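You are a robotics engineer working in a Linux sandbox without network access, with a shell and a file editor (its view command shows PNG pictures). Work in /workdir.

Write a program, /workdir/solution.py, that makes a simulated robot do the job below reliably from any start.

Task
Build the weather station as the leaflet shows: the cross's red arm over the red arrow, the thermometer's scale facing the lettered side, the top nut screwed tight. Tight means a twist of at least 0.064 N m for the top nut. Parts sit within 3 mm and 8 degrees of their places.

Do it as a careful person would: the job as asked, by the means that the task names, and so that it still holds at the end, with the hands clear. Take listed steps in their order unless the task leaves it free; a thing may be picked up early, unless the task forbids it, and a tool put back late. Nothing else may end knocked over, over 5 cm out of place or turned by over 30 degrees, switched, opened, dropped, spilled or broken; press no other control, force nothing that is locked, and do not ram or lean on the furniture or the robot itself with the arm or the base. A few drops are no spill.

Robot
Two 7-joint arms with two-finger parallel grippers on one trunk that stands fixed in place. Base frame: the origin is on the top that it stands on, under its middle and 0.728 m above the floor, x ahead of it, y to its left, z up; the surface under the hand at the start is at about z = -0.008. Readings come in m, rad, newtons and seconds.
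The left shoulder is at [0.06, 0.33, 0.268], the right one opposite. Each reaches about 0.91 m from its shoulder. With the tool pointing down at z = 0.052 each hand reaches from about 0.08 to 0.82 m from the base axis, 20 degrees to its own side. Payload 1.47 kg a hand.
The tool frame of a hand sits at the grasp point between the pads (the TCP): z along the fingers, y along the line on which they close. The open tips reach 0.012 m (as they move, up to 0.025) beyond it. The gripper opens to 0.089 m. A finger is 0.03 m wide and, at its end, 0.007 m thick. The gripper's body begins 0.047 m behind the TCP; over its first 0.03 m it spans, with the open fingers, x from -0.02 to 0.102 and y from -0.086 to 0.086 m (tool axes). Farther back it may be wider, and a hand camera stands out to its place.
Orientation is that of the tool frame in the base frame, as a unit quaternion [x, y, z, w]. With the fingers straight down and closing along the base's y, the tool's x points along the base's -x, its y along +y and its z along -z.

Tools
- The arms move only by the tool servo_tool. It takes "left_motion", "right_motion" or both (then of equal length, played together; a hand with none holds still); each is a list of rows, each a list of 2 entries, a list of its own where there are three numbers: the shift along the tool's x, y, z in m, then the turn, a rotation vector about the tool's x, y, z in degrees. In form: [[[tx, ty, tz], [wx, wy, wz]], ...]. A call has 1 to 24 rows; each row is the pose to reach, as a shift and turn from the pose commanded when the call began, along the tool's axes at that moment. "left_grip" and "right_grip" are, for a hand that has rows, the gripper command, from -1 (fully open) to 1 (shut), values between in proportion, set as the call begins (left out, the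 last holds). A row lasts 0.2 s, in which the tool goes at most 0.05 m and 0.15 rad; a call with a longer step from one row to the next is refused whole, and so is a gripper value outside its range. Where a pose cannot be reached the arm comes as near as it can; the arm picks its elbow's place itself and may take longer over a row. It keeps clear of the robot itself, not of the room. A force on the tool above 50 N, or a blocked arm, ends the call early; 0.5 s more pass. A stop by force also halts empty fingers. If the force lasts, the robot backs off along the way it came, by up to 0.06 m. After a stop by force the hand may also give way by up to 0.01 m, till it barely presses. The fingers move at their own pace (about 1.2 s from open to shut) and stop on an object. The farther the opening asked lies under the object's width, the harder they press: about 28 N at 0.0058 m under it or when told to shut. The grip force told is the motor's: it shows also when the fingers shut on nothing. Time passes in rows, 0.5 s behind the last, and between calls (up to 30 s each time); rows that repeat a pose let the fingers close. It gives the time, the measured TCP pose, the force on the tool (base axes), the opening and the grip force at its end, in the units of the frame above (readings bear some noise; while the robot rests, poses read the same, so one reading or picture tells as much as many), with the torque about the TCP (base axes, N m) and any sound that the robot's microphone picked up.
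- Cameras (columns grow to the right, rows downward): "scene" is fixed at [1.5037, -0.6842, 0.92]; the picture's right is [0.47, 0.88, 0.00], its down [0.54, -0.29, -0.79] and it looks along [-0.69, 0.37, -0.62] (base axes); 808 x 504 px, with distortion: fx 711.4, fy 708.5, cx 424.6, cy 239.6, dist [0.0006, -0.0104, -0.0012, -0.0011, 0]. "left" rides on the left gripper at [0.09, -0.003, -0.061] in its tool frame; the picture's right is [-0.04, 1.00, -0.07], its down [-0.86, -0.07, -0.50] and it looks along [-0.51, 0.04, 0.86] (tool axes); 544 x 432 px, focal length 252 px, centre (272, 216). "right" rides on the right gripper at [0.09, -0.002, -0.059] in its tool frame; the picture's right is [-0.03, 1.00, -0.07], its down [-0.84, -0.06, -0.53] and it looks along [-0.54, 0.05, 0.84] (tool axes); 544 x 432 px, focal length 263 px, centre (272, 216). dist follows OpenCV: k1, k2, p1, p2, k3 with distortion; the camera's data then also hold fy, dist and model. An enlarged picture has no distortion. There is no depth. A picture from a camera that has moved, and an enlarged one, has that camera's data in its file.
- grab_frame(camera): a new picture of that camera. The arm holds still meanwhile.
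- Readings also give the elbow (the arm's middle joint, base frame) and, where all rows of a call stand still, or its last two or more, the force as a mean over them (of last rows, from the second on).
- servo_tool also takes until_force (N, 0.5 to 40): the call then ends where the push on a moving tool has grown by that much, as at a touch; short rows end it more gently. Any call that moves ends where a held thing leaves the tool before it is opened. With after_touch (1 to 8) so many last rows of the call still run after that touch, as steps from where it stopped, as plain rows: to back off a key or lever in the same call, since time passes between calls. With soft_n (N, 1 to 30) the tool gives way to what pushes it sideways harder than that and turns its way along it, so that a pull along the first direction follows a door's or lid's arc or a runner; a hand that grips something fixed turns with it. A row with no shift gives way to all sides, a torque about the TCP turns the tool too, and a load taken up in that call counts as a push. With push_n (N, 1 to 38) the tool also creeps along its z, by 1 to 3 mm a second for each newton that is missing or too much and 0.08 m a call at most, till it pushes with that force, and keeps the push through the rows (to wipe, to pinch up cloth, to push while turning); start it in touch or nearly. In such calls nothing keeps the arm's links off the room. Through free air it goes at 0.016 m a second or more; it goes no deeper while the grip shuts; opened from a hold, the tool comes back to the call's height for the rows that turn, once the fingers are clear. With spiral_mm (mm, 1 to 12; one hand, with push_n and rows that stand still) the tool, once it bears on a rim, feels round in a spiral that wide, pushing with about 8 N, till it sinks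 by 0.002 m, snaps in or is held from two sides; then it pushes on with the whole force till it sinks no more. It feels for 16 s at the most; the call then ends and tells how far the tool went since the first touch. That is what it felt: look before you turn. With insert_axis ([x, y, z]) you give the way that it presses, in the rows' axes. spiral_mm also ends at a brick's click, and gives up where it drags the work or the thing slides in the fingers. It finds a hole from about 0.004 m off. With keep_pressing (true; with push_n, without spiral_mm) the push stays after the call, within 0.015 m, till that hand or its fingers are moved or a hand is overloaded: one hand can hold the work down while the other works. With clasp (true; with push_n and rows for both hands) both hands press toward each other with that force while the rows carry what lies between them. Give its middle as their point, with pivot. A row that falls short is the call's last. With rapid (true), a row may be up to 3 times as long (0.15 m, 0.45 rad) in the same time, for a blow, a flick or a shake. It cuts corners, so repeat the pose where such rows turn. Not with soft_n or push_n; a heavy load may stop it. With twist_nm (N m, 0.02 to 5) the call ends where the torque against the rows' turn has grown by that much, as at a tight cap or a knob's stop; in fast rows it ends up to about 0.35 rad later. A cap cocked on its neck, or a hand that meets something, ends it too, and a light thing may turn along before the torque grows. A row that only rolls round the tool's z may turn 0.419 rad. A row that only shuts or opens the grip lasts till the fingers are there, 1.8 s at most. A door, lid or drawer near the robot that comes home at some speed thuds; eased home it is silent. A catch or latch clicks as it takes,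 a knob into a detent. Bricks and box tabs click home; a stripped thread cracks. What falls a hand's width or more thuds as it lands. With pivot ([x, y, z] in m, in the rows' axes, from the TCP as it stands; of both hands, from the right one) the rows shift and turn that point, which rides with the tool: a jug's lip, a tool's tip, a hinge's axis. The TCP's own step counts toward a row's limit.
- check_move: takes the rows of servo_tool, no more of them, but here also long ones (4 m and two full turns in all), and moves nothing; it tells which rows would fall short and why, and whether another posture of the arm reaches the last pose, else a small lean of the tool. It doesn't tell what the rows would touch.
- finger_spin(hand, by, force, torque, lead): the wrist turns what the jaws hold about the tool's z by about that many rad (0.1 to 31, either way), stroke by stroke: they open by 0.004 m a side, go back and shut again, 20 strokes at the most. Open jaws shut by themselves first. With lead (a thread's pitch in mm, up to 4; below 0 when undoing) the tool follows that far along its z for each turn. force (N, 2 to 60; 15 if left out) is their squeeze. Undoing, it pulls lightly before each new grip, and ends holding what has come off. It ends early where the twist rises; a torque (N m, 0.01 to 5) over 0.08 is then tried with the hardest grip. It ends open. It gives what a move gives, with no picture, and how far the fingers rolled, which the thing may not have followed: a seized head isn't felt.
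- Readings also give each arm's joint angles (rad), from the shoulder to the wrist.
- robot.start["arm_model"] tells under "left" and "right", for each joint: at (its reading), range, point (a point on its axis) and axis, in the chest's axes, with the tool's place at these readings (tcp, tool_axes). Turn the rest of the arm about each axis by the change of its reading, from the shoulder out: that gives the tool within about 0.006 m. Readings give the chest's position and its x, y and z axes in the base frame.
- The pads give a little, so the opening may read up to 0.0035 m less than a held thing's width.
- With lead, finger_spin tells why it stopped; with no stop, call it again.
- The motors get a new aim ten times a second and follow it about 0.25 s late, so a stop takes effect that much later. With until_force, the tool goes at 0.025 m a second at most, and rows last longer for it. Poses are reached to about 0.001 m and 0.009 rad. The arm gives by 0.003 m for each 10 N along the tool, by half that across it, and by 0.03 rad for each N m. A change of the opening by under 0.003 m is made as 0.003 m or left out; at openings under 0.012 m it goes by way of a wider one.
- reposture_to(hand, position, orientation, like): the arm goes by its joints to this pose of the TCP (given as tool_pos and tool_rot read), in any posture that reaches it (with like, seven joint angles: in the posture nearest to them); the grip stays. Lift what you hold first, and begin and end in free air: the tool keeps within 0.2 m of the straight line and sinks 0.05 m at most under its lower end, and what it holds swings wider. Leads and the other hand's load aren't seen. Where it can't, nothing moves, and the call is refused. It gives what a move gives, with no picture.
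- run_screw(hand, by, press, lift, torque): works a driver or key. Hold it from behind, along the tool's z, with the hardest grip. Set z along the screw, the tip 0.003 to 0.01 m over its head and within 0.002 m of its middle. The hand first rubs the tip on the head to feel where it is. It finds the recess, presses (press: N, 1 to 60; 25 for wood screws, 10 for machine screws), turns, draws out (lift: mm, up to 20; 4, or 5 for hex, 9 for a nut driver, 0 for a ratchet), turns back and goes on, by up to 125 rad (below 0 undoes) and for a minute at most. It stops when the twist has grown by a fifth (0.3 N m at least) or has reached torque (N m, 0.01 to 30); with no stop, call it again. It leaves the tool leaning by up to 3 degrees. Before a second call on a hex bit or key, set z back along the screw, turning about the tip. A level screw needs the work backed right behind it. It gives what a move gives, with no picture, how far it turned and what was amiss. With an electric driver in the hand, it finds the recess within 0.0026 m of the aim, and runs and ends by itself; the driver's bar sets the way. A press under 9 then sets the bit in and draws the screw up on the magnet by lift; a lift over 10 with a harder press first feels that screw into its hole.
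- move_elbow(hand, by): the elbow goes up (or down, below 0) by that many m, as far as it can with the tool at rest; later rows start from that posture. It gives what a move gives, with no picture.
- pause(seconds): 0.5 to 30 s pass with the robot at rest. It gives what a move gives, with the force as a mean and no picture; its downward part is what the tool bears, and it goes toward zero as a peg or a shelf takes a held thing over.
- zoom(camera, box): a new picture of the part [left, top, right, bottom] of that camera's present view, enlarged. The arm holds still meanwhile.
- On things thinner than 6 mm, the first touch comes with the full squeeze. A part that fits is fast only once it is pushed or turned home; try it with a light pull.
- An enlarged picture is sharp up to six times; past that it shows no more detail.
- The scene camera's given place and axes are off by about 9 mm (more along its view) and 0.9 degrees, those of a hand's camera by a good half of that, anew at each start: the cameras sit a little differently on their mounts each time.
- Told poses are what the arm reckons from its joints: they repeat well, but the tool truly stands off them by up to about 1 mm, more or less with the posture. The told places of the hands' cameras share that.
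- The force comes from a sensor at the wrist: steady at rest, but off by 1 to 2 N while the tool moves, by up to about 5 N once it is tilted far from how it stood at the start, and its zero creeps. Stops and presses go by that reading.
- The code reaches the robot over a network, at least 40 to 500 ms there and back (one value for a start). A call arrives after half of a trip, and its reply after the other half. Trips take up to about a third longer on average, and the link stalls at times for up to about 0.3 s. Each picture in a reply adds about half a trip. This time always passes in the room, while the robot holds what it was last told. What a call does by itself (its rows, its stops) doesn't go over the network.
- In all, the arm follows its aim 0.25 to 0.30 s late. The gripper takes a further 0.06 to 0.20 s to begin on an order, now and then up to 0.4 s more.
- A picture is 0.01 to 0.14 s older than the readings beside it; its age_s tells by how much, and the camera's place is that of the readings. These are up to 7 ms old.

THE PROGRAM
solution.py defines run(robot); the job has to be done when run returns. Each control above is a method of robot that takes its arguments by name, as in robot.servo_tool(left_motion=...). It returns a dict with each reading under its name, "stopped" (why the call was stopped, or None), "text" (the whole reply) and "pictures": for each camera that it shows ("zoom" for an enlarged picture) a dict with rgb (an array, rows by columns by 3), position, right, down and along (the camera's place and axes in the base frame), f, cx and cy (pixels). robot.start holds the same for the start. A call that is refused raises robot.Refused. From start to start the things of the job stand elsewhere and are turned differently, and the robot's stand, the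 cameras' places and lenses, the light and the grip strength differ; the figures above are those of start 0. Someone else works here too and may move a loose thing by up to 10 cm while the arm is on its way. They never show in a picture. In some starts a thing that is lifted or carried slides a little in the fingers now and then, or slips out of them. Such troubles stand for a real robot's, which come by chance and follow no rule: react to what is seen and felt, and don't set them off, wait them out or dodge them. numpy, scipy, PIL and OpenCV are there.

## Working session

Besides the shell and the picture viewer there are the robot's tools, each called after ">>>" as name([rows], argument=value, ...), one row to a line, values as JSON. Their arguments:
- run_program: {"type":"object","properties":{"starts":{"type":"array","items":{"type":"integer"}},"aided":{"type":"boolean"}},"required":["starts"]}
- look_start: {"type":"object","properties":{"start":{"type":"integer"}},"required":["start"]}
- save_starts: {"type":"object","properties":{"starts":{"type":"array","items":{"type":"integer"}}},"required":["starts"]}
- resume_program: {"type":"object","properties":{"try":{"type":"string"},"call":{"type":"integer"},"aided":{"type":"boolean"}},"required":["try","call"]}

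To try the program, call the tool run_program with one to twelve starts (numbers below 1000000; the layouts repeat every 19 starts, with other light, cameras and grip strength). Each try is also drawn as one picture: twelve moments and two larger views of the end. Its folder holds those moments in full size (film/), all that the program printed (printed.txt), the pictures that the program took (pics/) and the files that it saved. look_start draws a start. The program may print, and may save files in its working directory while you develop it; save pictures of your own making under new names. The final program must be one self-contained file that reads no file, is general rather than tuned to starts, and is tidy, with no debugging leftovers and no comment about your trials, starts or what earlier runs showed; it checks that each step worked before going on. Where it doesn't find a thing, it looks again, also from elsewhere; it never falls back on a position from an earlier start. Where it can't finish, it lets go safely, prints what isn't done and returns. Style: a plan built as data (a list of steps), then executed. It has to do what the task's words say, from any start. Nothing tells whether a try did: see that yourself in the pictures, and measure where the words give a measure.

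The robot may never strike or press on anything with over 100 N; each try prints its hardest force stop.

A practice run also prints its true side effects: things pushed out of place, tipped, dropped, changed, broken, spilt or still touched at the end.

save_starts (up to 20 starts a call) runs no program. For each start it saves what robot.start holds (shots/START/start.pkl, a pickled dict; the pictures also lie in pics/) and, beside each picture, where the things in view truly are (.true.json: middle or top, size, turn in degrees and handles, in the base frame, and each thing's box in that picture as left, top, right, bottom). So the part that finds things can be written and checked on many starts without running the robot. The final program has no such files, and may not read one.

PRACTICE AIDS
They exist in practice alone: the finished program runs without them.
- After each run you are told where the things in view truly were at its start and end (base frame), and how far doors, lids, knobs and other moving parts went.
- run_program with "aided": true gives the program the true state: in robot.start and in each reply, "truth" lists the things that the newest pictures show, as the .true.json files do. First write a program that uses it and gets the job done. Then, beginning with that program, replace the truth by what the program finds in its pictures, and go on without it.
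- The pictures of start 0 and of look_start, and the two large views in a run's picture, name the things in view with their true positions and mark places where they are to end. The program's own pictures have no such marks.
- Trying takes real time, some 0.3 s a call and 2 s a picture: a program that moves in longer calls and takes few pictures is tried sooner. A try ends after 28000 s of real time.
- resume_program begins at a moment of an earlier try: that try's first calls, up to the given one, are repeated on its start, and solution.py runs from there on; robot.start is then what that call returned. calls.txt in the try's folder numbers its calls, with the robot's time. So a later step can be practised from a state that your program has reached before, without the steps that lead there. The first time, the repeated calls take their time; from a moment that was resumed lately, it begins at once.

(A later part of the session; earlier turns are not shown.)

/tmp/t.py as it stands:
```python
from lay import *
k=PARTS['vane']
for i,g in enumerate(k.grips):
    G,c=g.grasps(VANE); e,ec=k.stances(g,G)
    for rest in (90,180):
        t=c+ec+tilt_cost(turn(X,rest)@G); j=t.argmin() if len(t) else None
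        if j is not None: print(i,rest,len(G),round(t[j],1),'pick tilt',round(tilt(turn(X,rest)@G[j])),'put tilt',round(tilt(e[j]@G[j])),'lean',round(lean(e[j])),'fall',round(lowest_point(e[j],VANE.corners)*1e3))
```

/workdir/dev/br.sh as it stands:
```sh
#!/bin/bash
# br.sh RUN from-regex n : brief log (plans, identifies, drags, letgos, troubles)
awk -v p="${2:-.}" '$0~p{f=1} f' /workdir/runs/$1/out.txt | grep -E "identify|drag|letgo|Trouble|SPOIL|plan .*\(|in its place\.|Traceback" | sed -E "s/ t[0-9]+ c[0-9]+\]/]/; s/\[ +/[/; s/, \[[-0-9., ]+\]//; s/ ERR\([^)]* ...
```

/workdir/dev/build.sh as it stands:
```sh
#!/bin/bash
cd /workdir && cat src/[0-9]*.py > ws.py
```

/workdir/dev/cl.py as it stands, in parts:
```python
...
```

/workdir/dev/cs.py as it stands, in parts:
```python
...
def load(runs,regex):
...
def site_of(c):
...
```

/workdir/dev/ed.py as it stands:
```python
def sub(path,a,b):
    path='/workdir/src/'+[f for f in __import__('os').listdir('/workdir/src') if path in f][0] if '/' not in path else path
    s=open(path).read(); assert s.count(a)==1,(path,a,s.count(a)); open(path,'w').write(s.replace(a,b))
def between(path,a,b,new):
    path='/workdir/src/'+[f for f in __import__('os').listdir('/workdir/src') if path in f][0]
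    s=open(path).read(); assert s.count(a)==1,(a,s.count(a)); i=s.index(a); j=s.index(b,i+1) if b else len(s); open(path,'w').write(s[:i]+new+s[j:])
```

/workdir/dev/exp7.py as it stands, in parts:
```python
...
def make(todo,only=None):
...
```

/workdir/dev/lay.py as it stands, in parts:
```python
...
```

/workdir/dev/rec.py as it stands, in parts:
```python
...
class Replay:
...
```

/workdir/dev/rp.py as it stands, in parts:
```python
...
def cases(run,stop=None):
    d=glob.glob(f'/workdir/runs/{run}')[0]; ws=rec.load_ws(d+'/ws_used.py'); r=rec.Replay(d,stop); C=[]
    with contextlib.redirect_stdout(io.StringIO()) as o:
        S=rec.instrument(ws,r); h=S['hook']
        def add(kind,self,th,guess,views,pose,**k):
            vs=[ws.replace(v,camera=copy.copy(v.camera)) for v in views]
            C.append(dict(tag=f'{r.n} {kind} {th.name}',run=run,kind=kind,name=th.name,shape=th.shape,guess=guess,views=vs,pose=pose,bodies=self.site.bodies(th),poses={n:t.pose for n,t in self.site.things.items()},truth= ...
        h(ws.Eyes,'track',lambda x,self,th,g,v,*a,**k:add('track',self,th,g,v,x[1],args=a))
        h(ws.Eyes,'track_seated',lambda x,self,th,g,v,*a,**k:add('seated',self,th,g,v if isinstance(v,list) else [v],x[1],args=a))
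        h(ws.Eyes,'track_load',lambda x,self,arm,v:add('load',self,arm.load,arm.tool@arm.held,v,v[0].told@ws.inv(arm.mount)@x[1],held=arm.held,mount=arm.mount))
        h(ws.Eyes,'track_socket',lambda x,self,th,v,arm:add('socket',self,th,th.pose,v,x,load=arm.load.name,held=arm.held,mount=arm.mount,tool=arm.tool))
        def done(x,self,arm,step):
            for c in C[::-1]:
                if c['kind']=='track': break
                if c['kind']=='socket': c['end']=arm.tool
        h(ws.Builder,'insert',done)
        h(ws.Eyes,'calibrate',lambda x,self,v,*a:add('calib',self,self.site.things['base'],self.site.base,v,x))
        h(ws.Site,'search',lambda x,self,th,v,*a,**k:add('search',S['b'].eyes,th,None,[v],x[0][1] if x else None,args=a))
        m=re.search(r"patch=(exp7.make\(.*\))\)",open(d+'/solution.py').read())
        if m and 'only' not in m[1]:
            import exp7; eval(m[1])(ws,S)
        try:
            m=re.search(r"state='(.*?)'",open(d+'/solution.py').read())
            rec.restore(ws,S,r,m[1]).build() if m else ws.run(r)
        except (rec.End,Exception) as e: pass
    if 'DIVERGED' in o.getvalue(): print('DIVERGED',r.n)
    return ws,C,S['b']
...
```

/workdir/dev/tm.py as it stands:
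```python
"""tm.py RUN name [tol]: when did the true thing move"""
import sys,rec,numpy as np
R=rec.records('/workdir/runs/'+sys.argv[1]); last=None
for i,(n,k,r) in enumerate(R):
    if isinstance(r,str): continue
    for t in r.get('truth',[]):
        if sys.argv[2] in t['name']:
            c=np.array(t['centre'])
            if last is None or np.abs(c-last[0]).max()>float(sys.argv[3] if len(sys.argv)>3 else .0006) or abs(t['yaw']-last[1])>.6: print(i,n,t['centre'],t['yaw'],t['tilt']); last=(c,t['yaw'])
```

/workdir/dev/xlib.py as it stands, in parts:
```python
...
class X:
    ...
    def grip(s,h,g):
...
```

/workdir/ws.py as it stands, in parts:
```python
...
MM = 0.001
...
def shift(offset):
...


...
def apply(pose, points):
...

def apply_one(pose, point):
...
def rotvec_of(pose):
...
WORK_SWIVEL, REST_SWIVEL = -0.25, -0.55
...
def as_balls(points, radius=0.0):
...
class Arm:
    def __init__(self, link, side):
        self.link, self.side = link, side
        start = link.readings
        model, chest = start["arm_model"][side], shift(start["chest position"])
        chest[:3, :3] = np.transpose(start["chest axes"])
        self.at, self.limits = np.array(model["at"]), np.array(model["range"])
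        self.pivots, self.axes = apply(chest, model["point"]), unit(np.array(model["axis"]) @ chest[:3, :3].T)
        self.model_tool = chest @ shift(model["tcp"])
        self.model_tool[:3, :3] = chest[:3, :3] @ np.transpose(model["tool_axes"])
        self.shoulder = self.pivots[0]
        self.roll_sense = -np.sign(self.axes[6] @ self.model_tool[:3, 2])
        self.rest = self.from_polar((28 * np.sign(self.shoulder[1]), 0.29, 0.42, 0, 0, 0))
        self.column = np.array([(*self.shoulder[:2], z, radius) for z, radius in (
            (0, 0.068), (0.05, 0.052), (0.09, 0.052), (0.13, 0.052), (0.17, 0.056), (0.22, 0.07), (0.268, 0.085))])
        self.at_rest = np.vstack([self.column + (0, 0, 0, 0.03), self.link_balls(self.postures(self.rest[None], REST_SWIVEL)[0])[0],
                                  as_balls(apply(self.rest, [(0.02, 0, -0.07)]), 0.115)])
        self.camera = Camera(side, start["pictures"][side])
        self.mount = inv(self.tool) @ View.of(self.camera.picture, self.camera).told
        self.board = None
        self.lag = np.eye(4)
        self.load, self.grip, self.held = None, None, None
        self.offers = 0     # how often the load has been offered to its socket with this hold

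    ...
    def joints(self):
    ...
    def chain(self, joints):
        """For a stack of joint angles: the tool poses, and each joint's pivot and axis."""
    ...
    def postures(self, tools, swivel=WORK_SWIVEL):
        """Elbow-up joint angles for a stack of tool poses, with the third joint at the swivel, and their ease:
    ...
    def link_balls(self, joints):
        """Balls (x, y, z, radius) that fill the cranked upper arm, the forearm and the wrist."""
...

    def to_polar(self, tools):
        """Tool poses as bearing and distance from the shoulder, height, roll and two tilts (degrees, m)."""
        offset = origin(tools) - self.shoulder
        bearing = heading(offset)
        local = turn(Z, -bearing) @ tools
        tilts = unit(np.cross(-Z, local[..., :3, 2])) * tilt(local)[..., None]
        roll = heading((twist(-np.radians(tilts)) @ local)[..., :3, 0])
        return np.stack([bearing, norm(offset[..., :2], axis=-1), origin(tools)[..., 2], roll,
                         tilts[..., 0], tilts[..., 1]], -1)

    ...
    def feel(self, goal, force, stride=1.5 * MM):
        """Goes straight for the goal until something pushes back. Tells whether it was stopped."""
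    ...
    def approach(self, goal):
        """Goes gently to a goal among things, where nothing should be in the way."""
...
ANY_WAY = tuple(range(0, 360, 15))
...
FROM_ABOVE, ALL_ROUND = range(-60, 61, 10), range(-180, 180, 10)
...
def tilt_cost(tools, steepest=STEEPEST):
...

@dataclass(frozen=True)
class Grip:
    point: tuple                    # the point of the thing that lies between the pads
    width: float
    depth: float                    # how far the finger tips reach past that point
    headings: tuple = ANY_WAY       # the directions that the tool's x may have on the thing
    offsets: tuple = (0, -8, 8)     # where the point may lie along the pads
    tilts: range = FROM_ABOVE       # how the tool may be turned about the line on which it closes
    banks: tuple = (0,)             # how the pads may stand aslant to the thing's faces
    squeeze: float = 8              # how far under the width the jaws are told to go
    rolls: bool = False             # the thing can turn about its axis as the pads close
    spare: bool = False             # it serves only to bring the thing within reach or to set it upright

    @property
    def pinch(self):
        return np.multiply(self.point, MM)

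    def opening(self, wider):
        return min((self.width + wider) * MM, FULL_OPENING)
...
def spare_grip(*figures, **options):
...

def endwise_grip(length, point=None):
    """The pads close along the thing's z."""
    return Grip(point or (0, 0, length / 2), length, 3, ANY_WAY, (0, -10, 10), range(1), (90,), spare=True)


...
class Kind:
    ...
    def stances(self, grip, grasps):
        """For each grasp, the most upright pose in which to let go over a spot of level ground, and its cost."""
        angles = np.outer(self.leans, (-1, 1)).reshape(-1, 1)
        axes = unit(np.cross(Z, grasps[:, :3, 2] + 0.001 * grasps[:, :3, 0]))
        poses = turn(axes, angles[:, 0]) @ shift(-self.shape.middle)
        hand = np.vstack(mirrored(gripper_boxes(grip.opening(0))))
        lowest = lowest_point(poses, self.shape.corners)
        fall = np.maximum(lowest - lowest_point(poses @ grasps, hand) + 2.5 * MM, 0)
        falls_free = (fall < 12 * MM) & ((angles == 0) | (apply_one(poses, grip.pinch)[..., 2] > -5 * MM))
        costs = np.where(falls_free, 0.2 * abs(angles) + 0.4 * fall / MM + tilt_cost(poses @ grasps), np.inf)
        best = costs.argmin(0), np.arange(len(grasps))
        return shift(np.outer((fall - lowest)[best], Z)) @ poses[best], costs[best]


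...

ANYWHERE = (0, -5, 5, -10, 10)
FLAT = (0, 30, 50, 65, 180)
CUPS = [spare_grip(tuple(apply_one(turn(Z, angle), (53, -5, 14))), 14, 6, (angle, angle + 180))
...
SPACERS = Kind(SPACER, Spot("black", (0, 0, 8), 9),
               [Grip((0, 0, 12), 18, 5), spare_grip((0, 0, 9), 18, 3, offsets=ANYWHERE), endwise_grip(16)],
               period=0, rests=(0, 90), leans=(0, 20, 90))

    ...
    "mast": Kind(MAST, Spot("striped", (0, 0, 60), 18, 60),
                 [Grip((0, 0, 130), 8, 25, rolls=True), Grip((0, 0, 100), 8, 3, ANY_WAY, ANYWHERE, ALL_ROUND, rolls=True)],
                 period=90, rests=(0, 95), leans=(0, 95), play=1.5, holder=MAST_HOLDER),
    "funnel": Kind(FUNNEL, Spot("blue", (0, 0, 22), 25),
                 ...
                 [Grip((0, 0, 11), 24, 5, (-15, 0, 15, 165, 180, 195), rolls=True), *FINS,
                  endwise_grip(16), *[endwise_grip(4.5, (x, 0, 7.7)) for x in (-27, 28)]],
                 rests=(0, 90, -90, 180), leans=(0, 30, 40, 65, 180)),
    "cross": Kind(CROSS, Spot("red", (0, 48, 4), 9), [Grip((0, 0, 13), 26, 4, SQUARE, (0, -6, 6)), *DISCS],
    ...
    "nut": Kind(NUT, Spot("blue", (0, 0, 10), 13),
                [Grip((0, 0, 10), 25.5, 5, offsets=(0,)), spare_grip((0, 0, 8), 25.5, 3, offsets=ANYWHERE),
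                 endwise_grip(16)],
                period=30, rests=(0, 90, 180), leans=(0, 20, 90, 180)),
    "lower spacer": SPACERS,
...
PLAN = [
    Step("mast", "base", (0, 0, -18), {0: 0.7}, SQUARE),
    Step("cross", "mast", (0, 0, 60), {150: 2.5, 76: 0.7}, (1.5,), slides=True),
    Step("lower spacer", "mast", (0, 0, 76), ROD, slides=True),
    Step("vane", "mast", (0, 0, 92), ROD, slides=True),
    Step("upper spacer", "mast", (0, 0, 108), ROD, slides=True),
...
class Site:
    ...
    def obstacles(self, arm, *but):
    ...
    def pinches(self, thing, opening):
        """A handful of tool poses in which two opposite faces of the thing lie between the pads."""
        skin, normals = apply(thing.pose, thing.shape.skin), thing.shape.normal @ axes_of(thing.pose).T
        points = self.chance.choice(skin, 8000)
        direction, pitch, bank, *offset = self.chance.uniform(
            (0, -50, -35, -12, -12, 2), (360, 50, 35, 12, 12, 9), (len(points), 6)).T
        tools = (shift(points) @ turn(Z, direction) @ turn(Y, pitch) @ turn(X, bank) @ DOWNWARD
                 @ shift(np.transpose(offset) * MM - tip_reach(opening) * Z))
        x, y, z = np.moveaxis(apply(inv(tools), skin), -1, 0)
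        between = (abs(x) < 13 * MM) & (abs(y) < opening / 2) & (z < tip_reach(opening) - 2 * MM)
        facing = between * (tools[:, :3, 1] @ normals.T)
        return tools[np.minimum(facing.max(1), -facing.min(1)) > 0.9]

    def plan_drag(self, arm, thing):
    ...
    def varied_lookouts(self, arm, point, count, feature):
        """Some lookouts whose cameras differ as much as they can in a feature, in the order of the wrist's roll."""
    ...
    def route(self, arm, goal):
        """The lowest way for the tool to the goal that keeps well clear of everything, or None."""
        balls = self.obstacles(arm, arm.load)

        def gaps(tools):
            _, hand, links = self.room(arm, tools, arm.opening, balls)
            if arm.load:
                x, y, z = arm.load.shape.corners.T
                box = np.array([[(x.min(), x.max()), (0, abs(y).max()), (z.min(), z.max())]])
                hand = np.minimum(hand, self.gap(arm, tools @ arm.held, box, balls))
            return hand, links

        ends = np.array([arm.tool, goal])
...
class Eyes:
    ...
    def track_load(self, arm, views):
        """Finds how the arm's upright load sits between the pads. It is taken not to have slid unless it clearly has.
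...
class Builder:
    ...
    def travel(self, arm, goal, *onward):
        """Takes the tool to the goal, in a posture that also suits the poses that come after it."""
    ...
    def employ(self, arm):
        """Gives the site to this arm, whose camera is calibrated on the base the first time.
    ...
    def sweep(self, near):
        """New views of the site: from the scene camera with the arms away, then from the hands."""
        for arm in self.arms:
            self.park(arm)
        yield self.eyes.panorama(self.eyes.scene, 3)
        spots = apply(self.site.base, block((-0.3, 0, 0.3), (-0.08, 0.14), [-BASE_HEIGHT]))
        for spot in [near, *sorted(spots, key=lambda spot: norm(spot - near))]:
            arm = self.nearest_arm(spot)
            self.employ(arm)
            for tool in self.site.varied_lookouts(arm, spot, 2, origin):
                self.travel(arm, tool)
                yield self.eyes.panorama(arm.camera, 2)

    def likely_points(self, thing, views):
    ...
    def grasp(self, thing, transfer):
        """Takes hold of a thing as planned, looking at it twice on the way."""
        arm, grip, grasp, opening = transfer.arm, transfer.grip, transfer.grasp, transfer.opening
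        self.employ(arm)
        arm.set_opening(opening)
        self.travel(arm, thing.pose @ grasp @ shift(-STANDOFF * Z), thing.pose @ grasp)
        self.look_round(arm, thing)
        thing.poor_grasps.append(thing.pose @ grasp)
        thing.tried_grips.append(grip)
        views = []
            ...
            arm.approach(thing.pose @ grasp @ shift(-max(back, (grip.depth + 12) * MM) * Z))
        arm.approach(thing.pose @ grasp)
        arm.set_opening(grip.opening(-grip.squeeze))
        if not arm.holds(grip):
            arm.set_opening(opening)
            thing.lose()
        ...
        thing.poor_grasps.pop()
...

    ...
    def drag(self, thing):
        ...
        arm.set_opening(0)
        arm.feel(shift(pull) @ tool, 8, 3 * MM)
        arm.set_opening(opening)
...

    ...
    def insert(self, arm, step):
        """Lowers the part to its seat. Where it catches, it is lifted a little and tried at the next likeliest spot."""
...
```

```bash
cd /workdir && dev/py cl.py 030_start5 190 200 vane; dev/py cl.py 030_start5 224 230 vane; grep -B3 -A3 "did not get through: None" runs/030_start13/out.txt | cut -c1-150 | head -20;  dev/py cl.py 030_start13 310 322 xx; dev/py tm.py 030_start5 base | head
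```

```text
190 t482 {'until_force': 5} [0.4953 0.2002 0.0468] [0.1, -0.1, 0.2] 0.0335  [([0.478, 0.199, 0.011], 90)]
191 t484 {'until_force': 5} [0.4863 0.1967 0.0347] [-0.2, 0.1, 0.3] 0.0335  [([0.478, 0.199, 0.011], 90)]
192 t486 {'left_grip': 0.82} [0.4864 0.1968 0.0349] [-0.1, 0.1, 0.4] 0.016  [([0.478, 0.199, 0.011], 90)]
193 t488 {} [0.4862 0.1969 0.0749] [-0.2, 0.1, 0.1] 0.016  [([0.478, 0.199, 0.052], 90)]
194 t495 {} [0.4012 0.0401 0.2154] [-0.3, 0.2, 0.2] 0.016  [([0.418, 0.039, 0.195], 73)]
195 t500 {} [ 0.4995 -0.2656  0.0856] [-0.3, 0.3, 0.2] 0.016  [([0.521, -0.276, 0.074], 40)]
196 t504 {'until_force': 3} [ 0.4994 -0.2659  0.0581] [-0.3, 0.0, 0.2] 0.016  [([0.522, -0.277, 0.046], 40)]
197 t509 {'until_force': 3} [ 0.499  -0.2666  0.0331] [-0.2, -0.1, 1.0] 0.016 stopped in row 18  [([0.521, -0.277, 0.021], 40)]
198 t510 {'left_grip': 0.37} [ 0.4991 -0.2665  0.033 ] [-0.1, 0.1, 0.5] 0.0275  [([0.531, -0.286, 0.011], 90)]
199 t512 {} [ 0.4797 -0.2658  0.0492] [-0.2, 0.1, 0.2] 0.0275  [([0.531, -0.286, 0.011], 90)]
200 t514 {} [ 0.4791 -0.266   0.0791] [-0.3, 0.4, 0.2] 0.0275  [([0.531, -0.286, 0.011], 90)]
224 t597 {} [ 0.535  -0.2446  0.1526] [-1.0, 1.6, -0.9] 0.0047  [([0.522, -0.272, 0.119], 87)]
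225 t602 {} [ 0.5343 -0.2413  0.1018] [-1.3, 1.6, -1.0] 0.0047  [([0.516, -0.278, 0.084], 30)]
226 t606 {'until_force': 3} [ 0.535  -0.2413  0.0737] [-1.1, 1.7, -1.1] 0.0047  [([0.516, -0.278, 0.056], 30)]
227 t611 {'until_force': 3} [ 0.5348 -0.2398  0.0471] [-1.1, 1.7, -0.4] 0.0053 stopped in row 18  [([0.516, -0.277, 0.031], 28)]
228 t612 {'right_grip': 0.63} [ 0.5348 -0.2399  0.047 ] [-1.3, 1.8, -0.9] 0.0168  [([0.524, -0.283, 0.011], 90)]
229 t614 {} [ 0.5401 -0.2197  0.0603] [-1.2, 1.6, -1.2] 0.0168  [([0.524, -0.283, 0.011], 90)]
230 t616 {} [ 0.5401 -0.2203  0.0908] [-1.2, 1.7, -1.1] 0.0168  [([0.524, -0.283, 0.011], 90)]
[ 295 t597 c113] swivel right [ 0.457 -0.525] [ 0.457 -0.525] (0.2 0.0 0.1)
[ 303 t614 c117] identify lower spacer 0.56 (462.2 20.3 15.8) (-6.2 1.7 -2.9) l85 ERR(-54.0 129.0 -12.0) yaw0 tilt85/90
[ 311 t640 c121] identify lower spacer 0.19 (376.8 5.2 16.0) (-5.8 -120.2 116.8) l84 ERR(-139.0 -8.0 107.8) yaw-0 tilt84/90
Trouble: the right arm did not get through: None
[ 315 t652 c121] === step lower spacer
Trouble: the left arm did not get through: None
[ 316 t656 c121] === step lower spacer
[ 318 t659 c121] swivel left [ 0.92  -0.642] [ 0.468 -0.527] (0.0 -0.5 -0.1)
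Trouble: the right arm did not get through: None
[ 319 t664 c122] === step lower spacer
[ 328 t664 c122] search lower spacer scene ['0.86 (516.2 -116.8 43.8) l90']
[ 334 t676 c127] identify lower spacer 0.65 (523.2 -121.0 44.0) (-11.8 13.8 -3.7) l85 ERR(1.4 -0.2 15.3) yaw-0 tilt85/90
310 t640 {} [0.3768 0.0821 0.2034] [0.0, -1.1, 0.6] 0.0196  []
312 t647 {} [ 0.4509 -0.2048  0.2901] [-0.1, 0.2, 0.1] 0.0299  []
313 t650 {} [0.4074 0.0079 0.2133] [8.9, -27.7, 7.8] 0.0299  []
314 t650 {} [0.3751 0.0924 0.1977] [-8.3, 26.8, -7.0] 0.0196  []
315 t652 {} [0.4061 0.0051 0.2253] [10.9, -29.4, -5.6] 0.0299  []
316 t656 {} [0.33   0.4396 0.4309] [0.6, -0.4, 0.0] 0.0196  []
317 t657 {} [0.3159 0.4659 0.42  ] [0.5, -0.6, 0.1] 0.0196  []
318 t659 {} [0.3159 0.4654 0.4199] [0.4, -0.5, 0.0] 0.0196  []
319 t664 {} [ 0.3116 -0.4627  0.4269] [0.2, 0.2, -0.1] 0.0299  []
0 start [0.488, 0.012, 0.014] 82.0 0
164 servo_tool [0.487, -0.002, 0.014] 83.0 0
165 servo_tool [0.486, -0.007, 0.014] 84.0 0
```

```bash
cd /workdir && cat > /tmp/e.py <<'E'
from ed import *
sub('plan','''                  endwise_grip(16), *[endwise_grip(4.5, (x, 0, 7.7)) for x in (-27, 28)]],
                 rests=(0, 90, -90, 180), leans=(0, 30, 40, 65, 180)),''','''                  spare_grip((0, 0, 16), 24, 1.5, (90, 270), (-8, 8), sink=3.5), endwise_grip(16)],
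                 rests=(0, 90, -90, 180), leans=(*FLAT, 90)),''')
sub('plan','''def endwise_grip(length, point=None):''','''def endwise_grip(length):''')
sub('plan','''Grip(point or (0, 0, length / 2)''','''Grip((0, 0, length / 2)''')
sub('plan','''    rolls: bool = False ''','''    sink: float = 0                 # how much farther the tips go at last, to bear on the thing
    rolls: bool = False ''')
sub('plan','''        falls_free = (fall < 12 * MM) & ((angles == 0) | (apply_one(poses, grip.pinch)[..., 2] > -5 * MM))
''','''        falls_free = ((fall < 12 * MM) & (abs((poses @ grasps)[..., 2, 1]) < 0.4)
                      & ((angles == 0) | (apply_one(poses, grip.pinch)[..., 2] > -5 * MM)))
''')
sub('builder','''        arm.approach(thing.pose @ grasp)
''','''        arm.approach(thing.pose @ grasp)
        if grip.sink:
            arm.feel(thing.pose @ grasp @ shift(grip.sink * MM * Z), 2, 0.7 * MM)
''')
sub('builder','''            self.employ(arm)
            for tool in self.site.varied_lookouts(arm, spot, 2, origin):
                self.travel(arm, tool)
''','''            for tool in self.site.varied_lookouts(arm, spot, 2, origin):
                self.employ(arm)
                self.travel(arm, tool)
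''')
sub('builder','arm.feel(shift(pull) @ tool, 8, 3 * MM)','arm.feel(shift(pull) @ tool, 3, 3 * MM)')
sub('site','''        return tools[np.minimum(facing.max(1), -facing.min(1)) > 0.9]
''','''        off_centre = abs(np.where(between, y, -1).max(1) + np.where(between, y, 1).min(1)) / 2
        return tools[(np.minimum(facing.max(1), -facing.min(1)) > 0.9) & (off_centre < 7 * MM)]
''')
sub('arm','''        self.at_rest = np.vstack([self.column + (0, 0, 0, 0.03), self.link_balls(self.postures(self.rest[None], REST_SWIVEL)[0])[0],
                                  as_balls(apply(self.rest, [(0.02, 0, -0.07)]), 0.115)])
''','''        self.at_rest = self.bulk(self.postures(self.rest[None], REST_SWIVEL)[0][0])
''')
sub('arm','''    def to_polar(self''','''    def bulk(self, joints):
        """Balls that hold the whole arm in a posture, with its column and its hand."""
        hand = as_balls(apply_one(self.chain(joints[None])[0], (0.02, 0, -0.07)), 0.115)
        return np.vstack([self.column + (0, 0, 0, 0.03), self.link_balls(joints[None])[0], hand])

    def to_polar(self''')
sub('site','''        balls = self.obstacles(arm, arm.load)

        def gaps''','''        balls = np.vstack([self.obstacles(arm, arm.load)]
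                          + [other.bulk(other.joints) for other in self.arms if other is not arm])

        def gaps''')
E
dev/py /tmp/e.py && bash dev/build.sh; dev/py /tmp/t.py | tail -4; awk '/SPOILT mast/{f=1} f' runs/030_start13/out.txt | grep -v swivel | cut -c1-300 | sed -n 4,22p; cat > solution.py <<'E'
import sys; sys.path.insert(0,'/workdir/dev')
import rec, exp7
def run(robot):
    A=['mast','cross','lower spacer','vane','upper spacer','rotor','nut']
    rec.run(robot,patch=exp7.make({p:'drop' for p in A[3:]},only=A))
E
```

```text
4 90 36 8.3 pick tilt 50 put tilt 40 lean 0 fall 0
4 180 36 inf pick tilt 140 put tilt 40 lean 0 fall 3
5 90 63 27.0 pick tilt 0 put tilt 0 lean 90 fall 0
5 180 63 inf pick tilt 90 put tilt 0 lean 90 fall 0
[  75 t160 c42] identify mast 0.88 (588.4 128.1 81.9) (0.4 0.9 0.5) l0 ERR(-0.3 -0.1 0.4) yaw-2 tilt0/0
[  75 t160 c42] plan mast ('left', 0, [-20.81, 0.57, 0.14, -9.09, 0.13, 0.04], 0.026, 't0 c3')
[  78 t171 c42] track mast 0.83 (0.0 -0.2 -0.5) (-0.3 -0.2 2.5) ERR(-0.5 0.0 -0.1) yaw1 tilt0/0
[  80 t174 c43] track mast 0.77 (-0.1 -0.1 0.1) (-0.0 0.0 2.3) ERR(-0.6 -0.1 -0.1) yaw3 tilt0/0
[  86 t184 c43] base 0.98 (0.0 0.0 0.0) (-0.0 -0.0 -0.0) ERR(0.0 0.0 -0.1) yaw0 tilt0/0
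[  88 t184 c43] load mast 0.82 (-0.2 0.3 -0.1) (0.0 0.0 5.1) ERR(-0.2 -0.5 -0.4) yaw-3 tilt0/0 w 0.0079 27.1
[  90 t187 c43] socket base (0.1 0.1 0.1) (0.0 0.0 0.0) ERR(0.1 0.1 -0.0) yaw0 tilt0/0
Trouble: the mast did not go home
      touches (0.3 -0.4 -1.2) (0.1 -0.3 -1.3) (-1.5 1.0 -0.1) (-0.0 -0.2 -1.2) (0.1 -0.3 -1.3) (-0.7 0.1 -1.4) (0.3 0.7 0.2) (1.4 -0.4 0.0) (-1.4 -0.4 -1.3) (2.5 0.7 -0.1) (0.5 -0.5 0.0) (1.5 0.3 -0.4) (-0.8 0.4 -1.1) (-0.9 -0.3 -1.6)
[ 134 t249 c43] === step mast
[ 136 t251 c44] base 0.98 (0.0 0.0 0.0) (-0.0 -0.0 -0.0) ERR(0.0 0.0 -0.1) yaw0 tilt0/0
[ 138 t251 c44] load mast 0.87 (1.4 0.0 -0.2) (0.0 0.5 -2.8) ERR(-0.3 -0.4 0.2) yaw-3 tilt1/0 w 0.0079 27.2
[ 140 t253 c44] socket base (0.3 -0.1 0.2) (0.0 -0.0 0.0) ERR(0.4 -0.0 0.1) yaw0 tilt0/0
      touches (-0.3 -0.6 -17.9)
[ 145 t265 c44] letgo mast l0 t1 ERR(0.1 -0.2 0.2) yaw-2 tilt0/0
[ 147 t267 c44] seated mast 0.84 (-0.1 -0.1 -0.0) (-0.1 -0.3 2.9) ERR(-0.2 -0.1 0.1) yaw1 tilt0/0
The mast is in its place.
[ 147 t267 c45] plan cross ('right', 0, [-2.48, 0.48, 0.04, 95.27, 0.05, 0.04], 0.044, 't0 c4')
[ 154 t283 c45] track cross 0.96 (0.6 -1.7 0.2) (-0.1 -0.0 0.2) ERR(0.2 -0.5 0.1) yaw-0 tilt0/0
```

>>> run_program(starts=[5,13], aided=true)

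```text
start 5: the program ran to its end; ended at 2302 s after 781 calls; force stops 0; side effects: none; picture: runs/031_start5/film.png
truly, at the start (base frame, m): mast middle [0.371, -0.174, 0.079], turned 75.0 degrees; direction cross middle [0.313, -0.274, 0.008], turned -176.0 degrees; spacer middle [0.553, -0.207, 0.008], turned -16.0 degrees; wind vane middle [0.549, -0.294, 0.013], turned -102.0 degrees; spacer middle [0.645, 0.215, 0.008], turned 179.0 degrees; wind cup rotor middle [0.505, 0.276, 0.013], turned -146.0 degrees; rain tube middle [0.379, 0.197, 0.037], turned 44.0 degrees; rain funnel middle [0.394, 0.349, 0.015], turned 145.0 degrees; thermometer middle [0.425, 0.218, 0.049], turned -98.0 degrees; top nut middle [0.59, 0.159, 0.008], turned -124.0 degrees; weather station base middle [0.488, 0.012, 0.014], turned 82.0 degrees; leaflet middle [0.192, 0.115, 0.123], turned 81.0 degrees; grey work board middle [0.508, 0.009, 0.005], turned 82.0 degrees; orange t-shirt middle [0.359, 0.627, 0.001], its own corners (two of the hem, then the upper outer ends) [[0.346, 0.74, 0.004], [0.421, 0.728, -0.002], [0.428, 0.647, 0.0], [0.3, 0.665, 0.001]], the middle of its top edge [0.369, 0.738, 0.0], 28% lying open
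truly, at the end (base frame, m): mast middle [0.488, 0.012, 0.085], turned 81.0 degrees; direction cross middle [0.488, 0.012, 0.078], turned 82.0 degrees; spacer middle [0.487, 0.012, 0.093], turned 5.0 degrees; wind vane middle [0.488, 0.012, 0.114], turned -40.0 degrees; spacer middle [0.488, 0.012, 0.125], turned 32.0 degrees; wind cup rotor middle [0.473, 0.011, 0.147], turned -174.0 degrees; rain tube middle [0.379, 0.197, 0.037], turned 44.0 degrees; rain funnel middle [0.394, 0.349, 0.015], turned 145.0 degrees; thermometer middle [0.425, 0.218, 0.049], turned -98.0 degrees; top nut middle [0.488, 0.012, 0.159], turned -40.0 degrees
7 placed; 5 troubles; The weather station is built.

start 13: the program ran to its end; ended at 4432 s after 1456 calls; force stops 0; side effects: none; picture: runs/031_start13/film.png
truly, at the start (base frame, m): mast middle [0.432, -0.215, 0.086], turned -87.0 degrees; direction cross middle [0.545, -0.352, 0.015], turned -87.0 degrees; spacer middle [0.661, -0.169, 0.015], turned 125.0 degrees; wind vane middle [0.694, -0.254, 0.02], turned -10.0 degrees; spacer middle [0.375, 0.348, 0.015], turned 120.0 degrees; wind cup rotor middle [0.532, 0.413, 0.016], turned -63.0 degrees; rain tube middle [0.384, 0.289, 0.045], turned -173.0 degrees; rain funnel middle [0.638, 0.213, 0.023], turned 104.0 degrees; thermometer middle [0.411, 0.179, 0.056], turned -87.0 degrees; top nut middle [0.538, 0.224, 0.015], turned -28.0 degrees; leaflet middle [0.202, -0.001, 0.131], turned 104.0 degrees; weather station base middle [0.511, -0.011, 0.021], turned 93.0 degrees; grey work board middle [0.531, -0.01, 0.013], turned 93.0 degrees
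truly, at the end (base frame, m): mast middle [0.511, -0.011, 0.092], turned -87.0 degrees; direction cross middle [0.511, -0.011, 0.085], turned 93.0 degrees; spacer middle [0.512, -0.011, 0.101], turned 143.0 degrees; wind vane middle [0.512, -0.012, 0.122], turned -32.0 degrees; spacer middle [0.512, -0.011, 0.133], turned 131.0 degrees; wind cup rotor middle [0.517, -0.024, 0.155], turned -69.0 degrees; rain tube middle [0.384, 0.289, 0.045], turned -173.0 degrees; rain funnel middle [0.638, 0.213, 0.023], turned 104.0 degrees; thermometer middle [0.411, 0.179, 0.056], turned -87.0 degrees; top nut middle [0.528, 0.231, 0.015], turned 59.0 degrees; orange t-shirt middle [0.267, 0.568, 0.009], its own corners (two of the hem, then the upper outer ends) [[0.234, 0.676, 0.012], [0.309, 0.679, 0.006], [0.332, 0.602, 0.007], [0.202, 0.594, 0.009]], the middle of its top edge [0.257, 0.679, 0.007], 28% lying open
6 placed; 10 troubles; Not fitted: nut.
```

```bash
cd /workdir && bash dev/br.sh 031_start5 'plan vane' 70 | sed -E 's/ \(-?[0-9]+ -?[0-9]+ -?[0-9]+\) l/ l/'; echo; bash dev/br.sh 031_start13 'plan vane' 75 | sed -E 's/ \(-?[0-9]+ -?[0-9]+ -?[0-9]+\) l/ l/'
```

```text
[159] plan vane (right, 0, 0.042, t0 c3)
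[170] letgo vane l23 t23 tilt23/90
SPOILT vane
[189] identify vane 0.89 (429 -158 12) l89 tilt89/90
[192] plan vane (right, 5, 0.034, t90 c38)
[207] letgo vane l90 t0 tilt90/90
[218] identify vane 0.90 (516 -275 19) l90 tilt90/90
[218] plan vane (right, 4, 0.034, t40 c26)
[234] letgo vane l0 t40 tilt0/0
[236] plan vane (right, 0, 0.042, t0 c2)
[258] letgo vane l0 t0 tilt0/0
The vane is in its place.
[260] plan upper spacer (left, 0, 0.036, t0 c4)
[275] letgo upper spacer l42 t42 tilt42/90
SPOILT upper spacer
[299] identify upper spacer 0.92 (566 167 7) l90 tilt90/90
[302] plan upper spacer (left, 2, 0.026, t90 c40)
[318] letgo upper spacer l90 t0 tilt90/90
[330] identify upper spacer 0.89 (482 -229 11) l89 tilt89/90
[330] plan upper spacer (right, 1, 0.036, t80 c26)
Trouble: the upper spacer has to be taken another way
[338] plan upper spacer (right, 1, 0.036, t90 c33)
[352] letgo upper spacer l90 t0 tilt90/90
[363] identify upper spacer 0.93 (567 -201 9) l91 tilt91/90
[363] plan upper spacer (right, 1, 0.036, t90 c34)
[376] letgo upper spacer l90 t0 tilt90/90
[387] identify upper spacer 0.91 (482 -229 9) l92 tilt92/90
[387] plan upper spacer (right, 1, 0.036, t90 c37)
[400] letgo upper spacer l90 t0 tilt90/90
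[411] identify upper spacer 0.92 (567 -201 9) l92 tilt92/90
[411] plan upper spacer (right, 2, 0.034, t90 c42)
[426] letgo upper spacer l90 t0 tilt90/90
[438] identify upper spacer 0.92 (482 -230 9) l90 tilt90/90
[438] plan upper spacer (right, 1, 0.036, t90 c40)
Trouble: the right arm did not get through: stopped in row 18 (right hand): the held thing left the 
[450] letgo upper spacer l90 t0 tilt90/90
[471] identify upper spacer 0.93 (574 -238 9) l89 tilt89/90
[473] plan upper spacer (right, 1, 0.036, t80 c42)
Trouble: the upper spacer has to be taken another way
[481] plan upper spacer (right, 2, 0.034, t90 c43)
[494] letgo upper spacer l90 t0 tilt90/90
[507] identify upper spacer 0.92 (482 -230 9) l90 tilt90/90
[507] plan upper spacer (right, 1, 0.036, t80 c43)
[527] letgo upper spacer l20 t60 tilt20/0
[538] identify upper spacer 0.80 (567 -201 11) l1 tilt1/0
[563] identify upper spacer 0.54 (471 -92 36) l79 tilt79/0
[563] plan upper spacer (right, 0, 0.036, t0 c2)
[593] letgo upper spacer l1 t1 tilt1/0
The upper spacer is in its place.
[595] plan rotor (left, 0, 0.042, t0 c6)
SPOIL FAILED the rotor was not where it had been
SPOILT rotor
[609] identify rotor 0.96 (514 298 12) l1 tilt1/0
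[609] plan rotor (left, 0, 0.042, t0 c4)
[634] letgo rotor l1 t1 tilt1/0
The rotor is in its place.
[636] plan nut (left, 0, 0.044, t0 c3)
[647] letgo nut l23 t23 tilt23/180
SPOILT nut
[667] identify nut 0.96 (433 119 11) l178 tilt178/180
[669] plan nut (left, 1, 0.044, t180 c46)
[683] letgo nut l180 t0 tilt180/180
[693] identify nut 0.96 (550 244 7) l179 tilt179/180
[693] plan nut (left, 1, 0.044, t130 c47)
[708] letgo nut l90 t40 tilt90/90
[729] identify nut 0.93 (483 -231 13) l90 tilt90/90
[729] plan nut (right, 1, 0.044, t80 c26)
[744] letgo nut l20 t60 tilt20/0
[755] identify nut 0.96 (567 -201 12) l0 tilt0/0
[755] plan nut (right, 0, 0.044, t0 c2)

[119] plan vane (right, 0, 0.042, t0 c4)
[130] letgo vane l37 t37 tilt37/158
SPOILT vane
[154] identify vane 0.91 (580 107 20) l159 tilt159/158
[156] plan vane (right, 3, 0.023, t160 c51)
Trouble: the right arm did not get through: stopped in row 13 (right hand): the held thing left the 
[170] letgo vane l175 t16 tilt175/175
[188] identify vane 0.91 (620 -141 20) l174 tilt174/175
[190] plan vane (right, 3, 0.023, t130 c37)
[204] letgo vane l65 t65 tilt65/0
[213] identify vane 0.93 (597 -286 67) l2 tilt2/0
[213] plan vane (right, 0, 0.042, t0 c2)
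[236] letgo vane l1 t0 tilt1/0
The vane is in its place.
[238] plan upper spacer (left, 0, 0.036, t0 c6)
[254] letgo upper spacer l42 t43 tilt42/90
SPOILT upper spacer
[274] identify upper spacer 0.94 (524 178 16) l90 tilt90/90
[277] plan upper spacer (right, 1, 0.036, t80 c26)
Trouble: the upper spacer has to be taken another way
[291] plan upper spacer (right, 1, 0.036, t80 c34)
[309] letgo upper spacer l20 t60 tilt20/0
[318] identify upper spacer 0.81 (555 -248 18) l1 tilt1/0
[353] identify upper spacer 0.49 (442 78 16) l103 tilt103/0
[353] plan upper spacer (right, 0, 0.036, t0 c2)
[378] letgo upper spacer l1 t0 tilt1/0
The upper spacer is in its place.
[380] plan rotor (left, 0, 0.042, t0 c10)
[395] letgo rotor l28 t28 tilt28/15
SPOILT rotor
[415] identify rotor 0.96 (498 -246 21) l15 tilt15/15
[415] plan rotor (right, 0, 0.042, t0 c6)
[438] letgo rotor l0 t1 tilt0/0
The rotor is in its place.
[440] plan nut (left, 0, 0.044, t0 c4)
[453] letgo nut l28 t28 tilt28/90
SPOILT nut
[476] identify nut 0.91 (439 163 20) l89 tilt89/90
[480] plan nut (left, 2, 0.034, t90 c36)
[495] letgo nut l90 t0 tilt90/90
[505] identify nut 0.94 (527 229 21) l90 tilt90/90
[505] plan nut (left, 1, 0.044, t80 c24)
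[524] letgo nut l20 t60 tilt20/0
[533] identify nut 0.97 (528 230 19) l0 tilt0/0
[533] plan nut (left, 0, 0.044, t0 c3)
Trouble: the nut did not run down its thread
[554] letgo nut l0 t1 tilt0/180
[565] identify nut 0.29 (513 -9 174) l37 tilt37/180
[589] identify nut 0.97 (472 166 15) l179 tilt179/180
[592] plan nut (left, 1, 0.044, t180 c48)
[607] letgo nut l180 t0 tilt180/180
[617] identify nut 0.97 (528 230 15) l179 tilt179/180
[617] plan nut (left, 1, 0.044, t180 c52)
[632] letgo nut l180 t0 tilt180/180
[642] identify nut 0.97 (527 230 15) l179 tilt179/180
[642] plan nut (left, 1, 0.044, t180 c55)
[657] letgo nut l180 t0 tilt180/180
[666] identify nut 0.97 (528 229 15) l180 tilt180/180
[666] plan nut (left, 1, 0.044, t180 c58)
[681] letgo nut l180 t0 tilt180/180
[690] identify nut 0.97 (527 230 15) l179 tilt179/180
[690] plan nut (left, 1, 0.044, t180 c61)
[705] letgo nut l180 t0 tilt180/180
[714] identify nut 0.97 (527 230 15) l180 tilt180/180
Trouble: no arm can bring the nut to its place
[717] plan nut (left, 1, 0.044, t180 c64)
[732] letgo nut l180 t0 tilt180/180
[741] identify nut 0.97 (527 230 15) l179 tilt179/180
[741] plan nut (left, 1, 0.044, t180 c67)
[756] letgo nut l180 t0 tilt180/180
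[765] identify nut 0.97 (528 230 15) l179 tilt179/180
[765] plan nut (left, 1, 0.044, t180 c70)
[780] letgo nut l180 t0 tilt180/180
[789] identify nut 0.97 (527 230 15) l179 tilt179/180
[789] plan nut (left, 1, 0.044, t180 c73)
```

```bash
cd /workdir && awk '/^\[ 533/{f=1} /^\[ 565/{f=0} f' runs/031_start13/out.txt | grep -v swivel | cut -c1-330; dev/py cl.py 031_start13 549 555 nut; grep -h finger_spin runs/025_start20[01]/out.txt | cut -c1-260; grep -h -B1 -m1 finger_spin runs/02[25]*/out.txt | grep touches | sed -E 's/.*(\([^)]*\))$/\1/' | tr '\n' ' '
```

```text
[ 533 t1157 c224] identify nut 0.97 (528.2 230.2 19.6) (0.6 4.0 -4.4) l0 ERR(-0.1 0.2 0.2) yaw0 tilt0/0
[ 533 t1157 c224] plan nut ('left', 0, [-11.53, 0.48, 0.04, -2.28, 0.08, -0.1], 0.044, 't0 c3')
[ 536 t1168 c224] track nut 0.96 (-0.5 -0.1 0.2) (-0.0 0.1 0.1) ERR(-0.6 0.1 0.4) yaw0 tilt0/0
[ 538 t1172 c224] track nut 0.93 (0.1 -0.1 0.2) (0.0 -0.1 -1.1) ERR(-0.5 0.1 0.6) yaw-1 tilt0/0
[ 544 t1183 c225] base 0.97 (0.0 0.0 0.0) (-0.0 -0.0 -0.0) ERR(0.0 0.0 0.0) yaw0 tilt0/0
[ 546 t1183 c225] load nut 0.92 (3.0 0.4 0.5) (-0.0 0.7 0.0) ERR(1.6 -2.0 2.4) yaw1 tilt0/1 w 0.0253 20.9
[ 548 t1185 c225] socket mast (0.2 -0.2 1.0) (-0.5 -0.4 -0.5) ERR(0.2 -0.0 0.8) yaw2 tilt0/0
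      touches (0.7 -0.0 1.9)
[ 552 t1213 c225]    finger_spin {} the grip shut on nothing [0.5102, -0.0087, 0.1965] [0.6, -0.5, 0.9] ['fingers rolled: 2.793']
[ 553 t1215 c225]    finger_spin {} the jaws are shut, and hold nothing [0.5102, -0.0087, 0.1965] [0.6, -0.9, 1.1] ['fingers rolled: 0.0']
Trouble: the nut did not run down its thread
[ 554 t1216 c225] letgo nut l0 t1 ERR(36.6 -174.0 159.1) yaw13 tilt0/180
[ 555 t1218 c225] === step nut
549 t1187 {} [ 0.5097 -0.0081  0.2232] [0.4, -0.8, 0.7] 0.0253  [([0.51, -0.008, 0.199], 1)]
550 t1189 {} [ 0.509  -0.0085  0.2063] [0.9, -0.6, 0.9] 0.0253  [([0.51, -0.009, 0.182], 1)]
551 t1192 {'until_force': 2.5} [ 0.5098 -0.009   0.2001] [0.8, -0.8, 1.9] 0.0253 stopped in row 14  [([0.51, -0.009, 0.175], 1)]
552 t1213 {} [ 0.5102 -0.0087  0.1965] [0.6, -0.5, 0.9] 0.0 the grip shut on n [([0.476, 0.164, 0.015], 180)]
553 t1215 {} [ 0.5102 -0.0087  0.1965] [0.6, -0.9, 1.1] 0.0 the jaws are shut, [([0.476, 0.164, 0.015], 180)]
554 t1216 {'left_grip': 0.16} [ 0.5101 -0.0085  0.197 ] [0.6, -0.6, 1.1] 0.0381  [([0.476, 0.164, 0.015], 180)]
555 t1218 {} [ 0.5101 -0.0086  0.2349] [0.4, -0.7, 0.8] 0.0381  [([0.476, 0.164, 0.015], 180)]
[ 246 t595 c37]    finger_spin {}  [0.5741, -0.3153, 0.1849] [-0.1, 0.0, 0.0] ['fingers rolled: 18.151']
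[ 247 t658 c37]    finger_spin {}  [0.5738, -0.3152, 0.1831] [0.2, 0.3, 0.0] ['fingers rolled: 15.708']
[ 248 t694 c37]    finger_spin {} the twist at the wrist rose to the torque asked for [0.5732, -0.3151, 0.182] [0.2, 0.2, -0.1] ['fingers rolled: 3.7']
[ 259 t636 c72]    finger_spin {}  [0.4901, 0.0301, 0.185] [-0.7, -0.1, -0.5] ['fingers rolled: 16.232']
[ 260 t698 c72]    finger_spin {}  [0.4887, 0.0307, 0.1829] [-0.7, 0.2, -0.7] ['fingers rolled: 16.057']
[ 261 t733 c72]    finger_spin {} the twist at the wrist rose to the torque asked for [0.489, 0.0306, 0.1828] [-0.9, 0.6, -0.9] ['fingers rolled: 5.515']
(-0.6 0.5 -1.9) (0.2 -0.4 -0.3) (0.3 -0.3 -1.7) (-0.1 -0.1 -0.2) (0.2 0.9 -1.5) (0.1 -0.0 -1.1) 
```

```bash
cd /workdir && python3 - <<'E'
p='/workdir/dev/rp.py'; s=open(p).read()
s=s.replace("if m and 'only' not in m[1]:","if m and 'todo' not in m[1]:").replace("eval(m[1])","eval(m[1],dict(exp7=exp7,A=[s.part for s in ws.PLAN[:7]]))").replace("rec.Replay(d,stop)","rec.Replay(d,stop or int(__import__('os').environ.get('STOP',0)))")
open(p,'w').write(s)
E
export OMP_NUM_THREADS=1; (STOP=552 dev/py cs.py 031_start13 > /tmp/a.txt 2>&1 &)
cat > /tmp/e.py <<'E'
from ed import *
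sub('plan','''               [Grip((0, 0, 12), 18, 5), spare_grip((0, 0, 9), 18, 3, offsets=ANYWHERE), endwise_grip(16)],
               period=0, rests=(0, 90), leans=(0, 20, 90))''','''               [Grip((0, 0, 12), 18, 5), *stubby_grips(18)], period=0, rests=(0, 90), leans=(0, 15, 25, 90))''')
sub('plan','''                [Grip((0, 0, 10), 25.5, 5, offsets=(0,)), spare_grip((0, 0, 8), 25.5, 3, offsets=ANYWHERE),
                 endwise_grip(16)],
                period=30, rests=(0, 90, 180), leans=(0, 20, 90, 180)),''','''                [Grip((0, 0, 10), 25.5, 5, offsets=(0,)), *stubby_grips(25.5)],
                period=30, rests=(0, 90, 180), leans=(0, 15, 30, 90, 100, 180)),''')
sub('plan','''@dataclass(frozen=True)
class Spot:''','''def stubby_grips(width):
    """The spare grips on a short cylinder."""
    return [*[spare_grip((0, 0, z), width, 3, offsets=(0, -4, 4, -7, 7, -10, 10)) for z in (4.5, 11.5)],
            endwise_grip(16)]


@dataclass(frozen=True)
class Spot:''')
sub('plan','''ANYWHERE = (0, -5, 5, -10, 10)
''','')
sub('plan','''Grip((0, 0, 130), 8, 25, rolls=True), Grip((0, 0, 100), 8, 3, ANY_WAY, ANYWHERE, ALL_ROUND, rolls=True)],''','''Grip((0, 0, 130), 8, 25, rolls=True),
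                  Grip((0, 0, 100), 8, 3, ANY_WAY, (0, -5, 5, -10, 10), ALL_ROUND, rolls=True)],''')
sub('plan','''        costs = np.where(falls_free, 0.2 * abs(angles) + 0.4 * fall / MM + tilt_cost(poses @ grasps), np.inf)
''','''        turns_left = np.round(abs(angles) / 105)
        costs = 0.2 * abs(angles) + 20 * turns_left + 0.4 * fall / MM + tilt_cost(poses @ grasps)
        costs[~falls_free] = np.inf
''')
sub('plan','np.round(abs(angles) / 105)','abs(angles) // 80')
E
dev/py /tmp/e.py && bash dev/build.sh; timeout 560 dev/py pf2.py 'spacer|nut' 8 3 f
```

```text
lower spacer 0 g0 g0 NONE[-130  332] g0 g0 g0 g0 g2!!>0 7s
lower spacer 90 g1>90g2>25 NONE[-157    2] g2>25 NONE[-18 -61] g2>25 g2>25 g2>25 g1>90g2>25 32s
nut 0 g0 NONE[-37  64] g2>0 g2!!>0 g0 g2>0 g0 g2>0 20s
```

```bash
cd /workdir && cat /tmp/a.txt; cat > dev/ld.py <<'E'
"""ld.py RUNS: steady vs slid hypotheses of the load tracker"""
import cs,sys,types; from ws import *; import ws
o=ws.ranked; F=[]
def r(items):
    items=list(items); F.append(items); return o(items)
ws.ranked=r
for c in cs.load(sys.argv[1],'load'):
    s,e=cs.site_of(c); ld=s.things[c['name']]
    arm=types.SimpleNamespace(load=ld,held=c['held'],mount=c['mount'],grip=ld.kind.grips[0],offers=1)
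    e.track_load(arm,c['views']); tool=c['views'][0].told@inv(c['mount']); p=arm.grip.pinch
    d=lambda P:((apply_one(inv(tool)@P,p)-apply_one(c['held'],p))*1e3).round(1).tolist()
    st,sl=F[-1][0],o(F[-1][1:])[0]
    if abs(d(st[1])[0])>1.4: print(c['label'],round(st[0],2),d(st[1]),'|',round(sl[0],2),d(sl[1]),round(np.degrees(rotvec_of(inv(tool)@sl[1]@inv(c['held'])))[1],1))
E
OMP_NUM_THREADS=1 dev/py ld.py '025*,029*,031*'
```

```text
025s208 340 load thermometer 0.92 [-2.8, 0.3, 0.1] | 0.86 [-5.4, 0.8, 3.7] 0.5
025s209 66 load cross 0.86 [2.1, -0.4, 0.2] | 0.9 [-0.2, -0.5, 2.8] -0.2
025s209 471 load upper spacer 0.92 [-2.7, -0.7, -0.3] | 0.88 [0.1, -0.7, -2.9] -0.0
025s209 615 load upper spacer 0.9 [-2.1, 0.1, -0.2] | 0.84 [2.9, 0.0, -4.5] 0.1
025s209 773 load upper spacer 0.94 [-1.5, -0.7, -0.4] | 0.9 [-0.5, -0.7, -1.4] -0.3
025s213 442 load thermometer 0.9 [-2.8, -0.2, -0.0] | 0.88 [-0.0, -0.3, -1.9] -1.5
025s218 143 load vane 0.87 [-1.7, -0.5, 0.5] | 0.84 [-0.3, -0.4, -0.8] 0.9
025s218 337 load thermometer 0.95 [-2.3, -0.5, 0.1] | 0.85 [-2.9, -0.6, 0.8] 0.0
029s402 129 load funnel 0.95 [-2.0, 0.8, -0.5] | 0.91 [-1.1, 0.8, -1.3] 0.5
029s402 427 load funnel 0.95 [-2.4, 0.8, -0.5] | 0.91 [-1.3, 0.7, -1.6] 0.3
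031s13 546 load nut 0.92 [2.9, 0.4, 0.5] | 0.9 [1.0, 0.2, 2.9] -6.7
```

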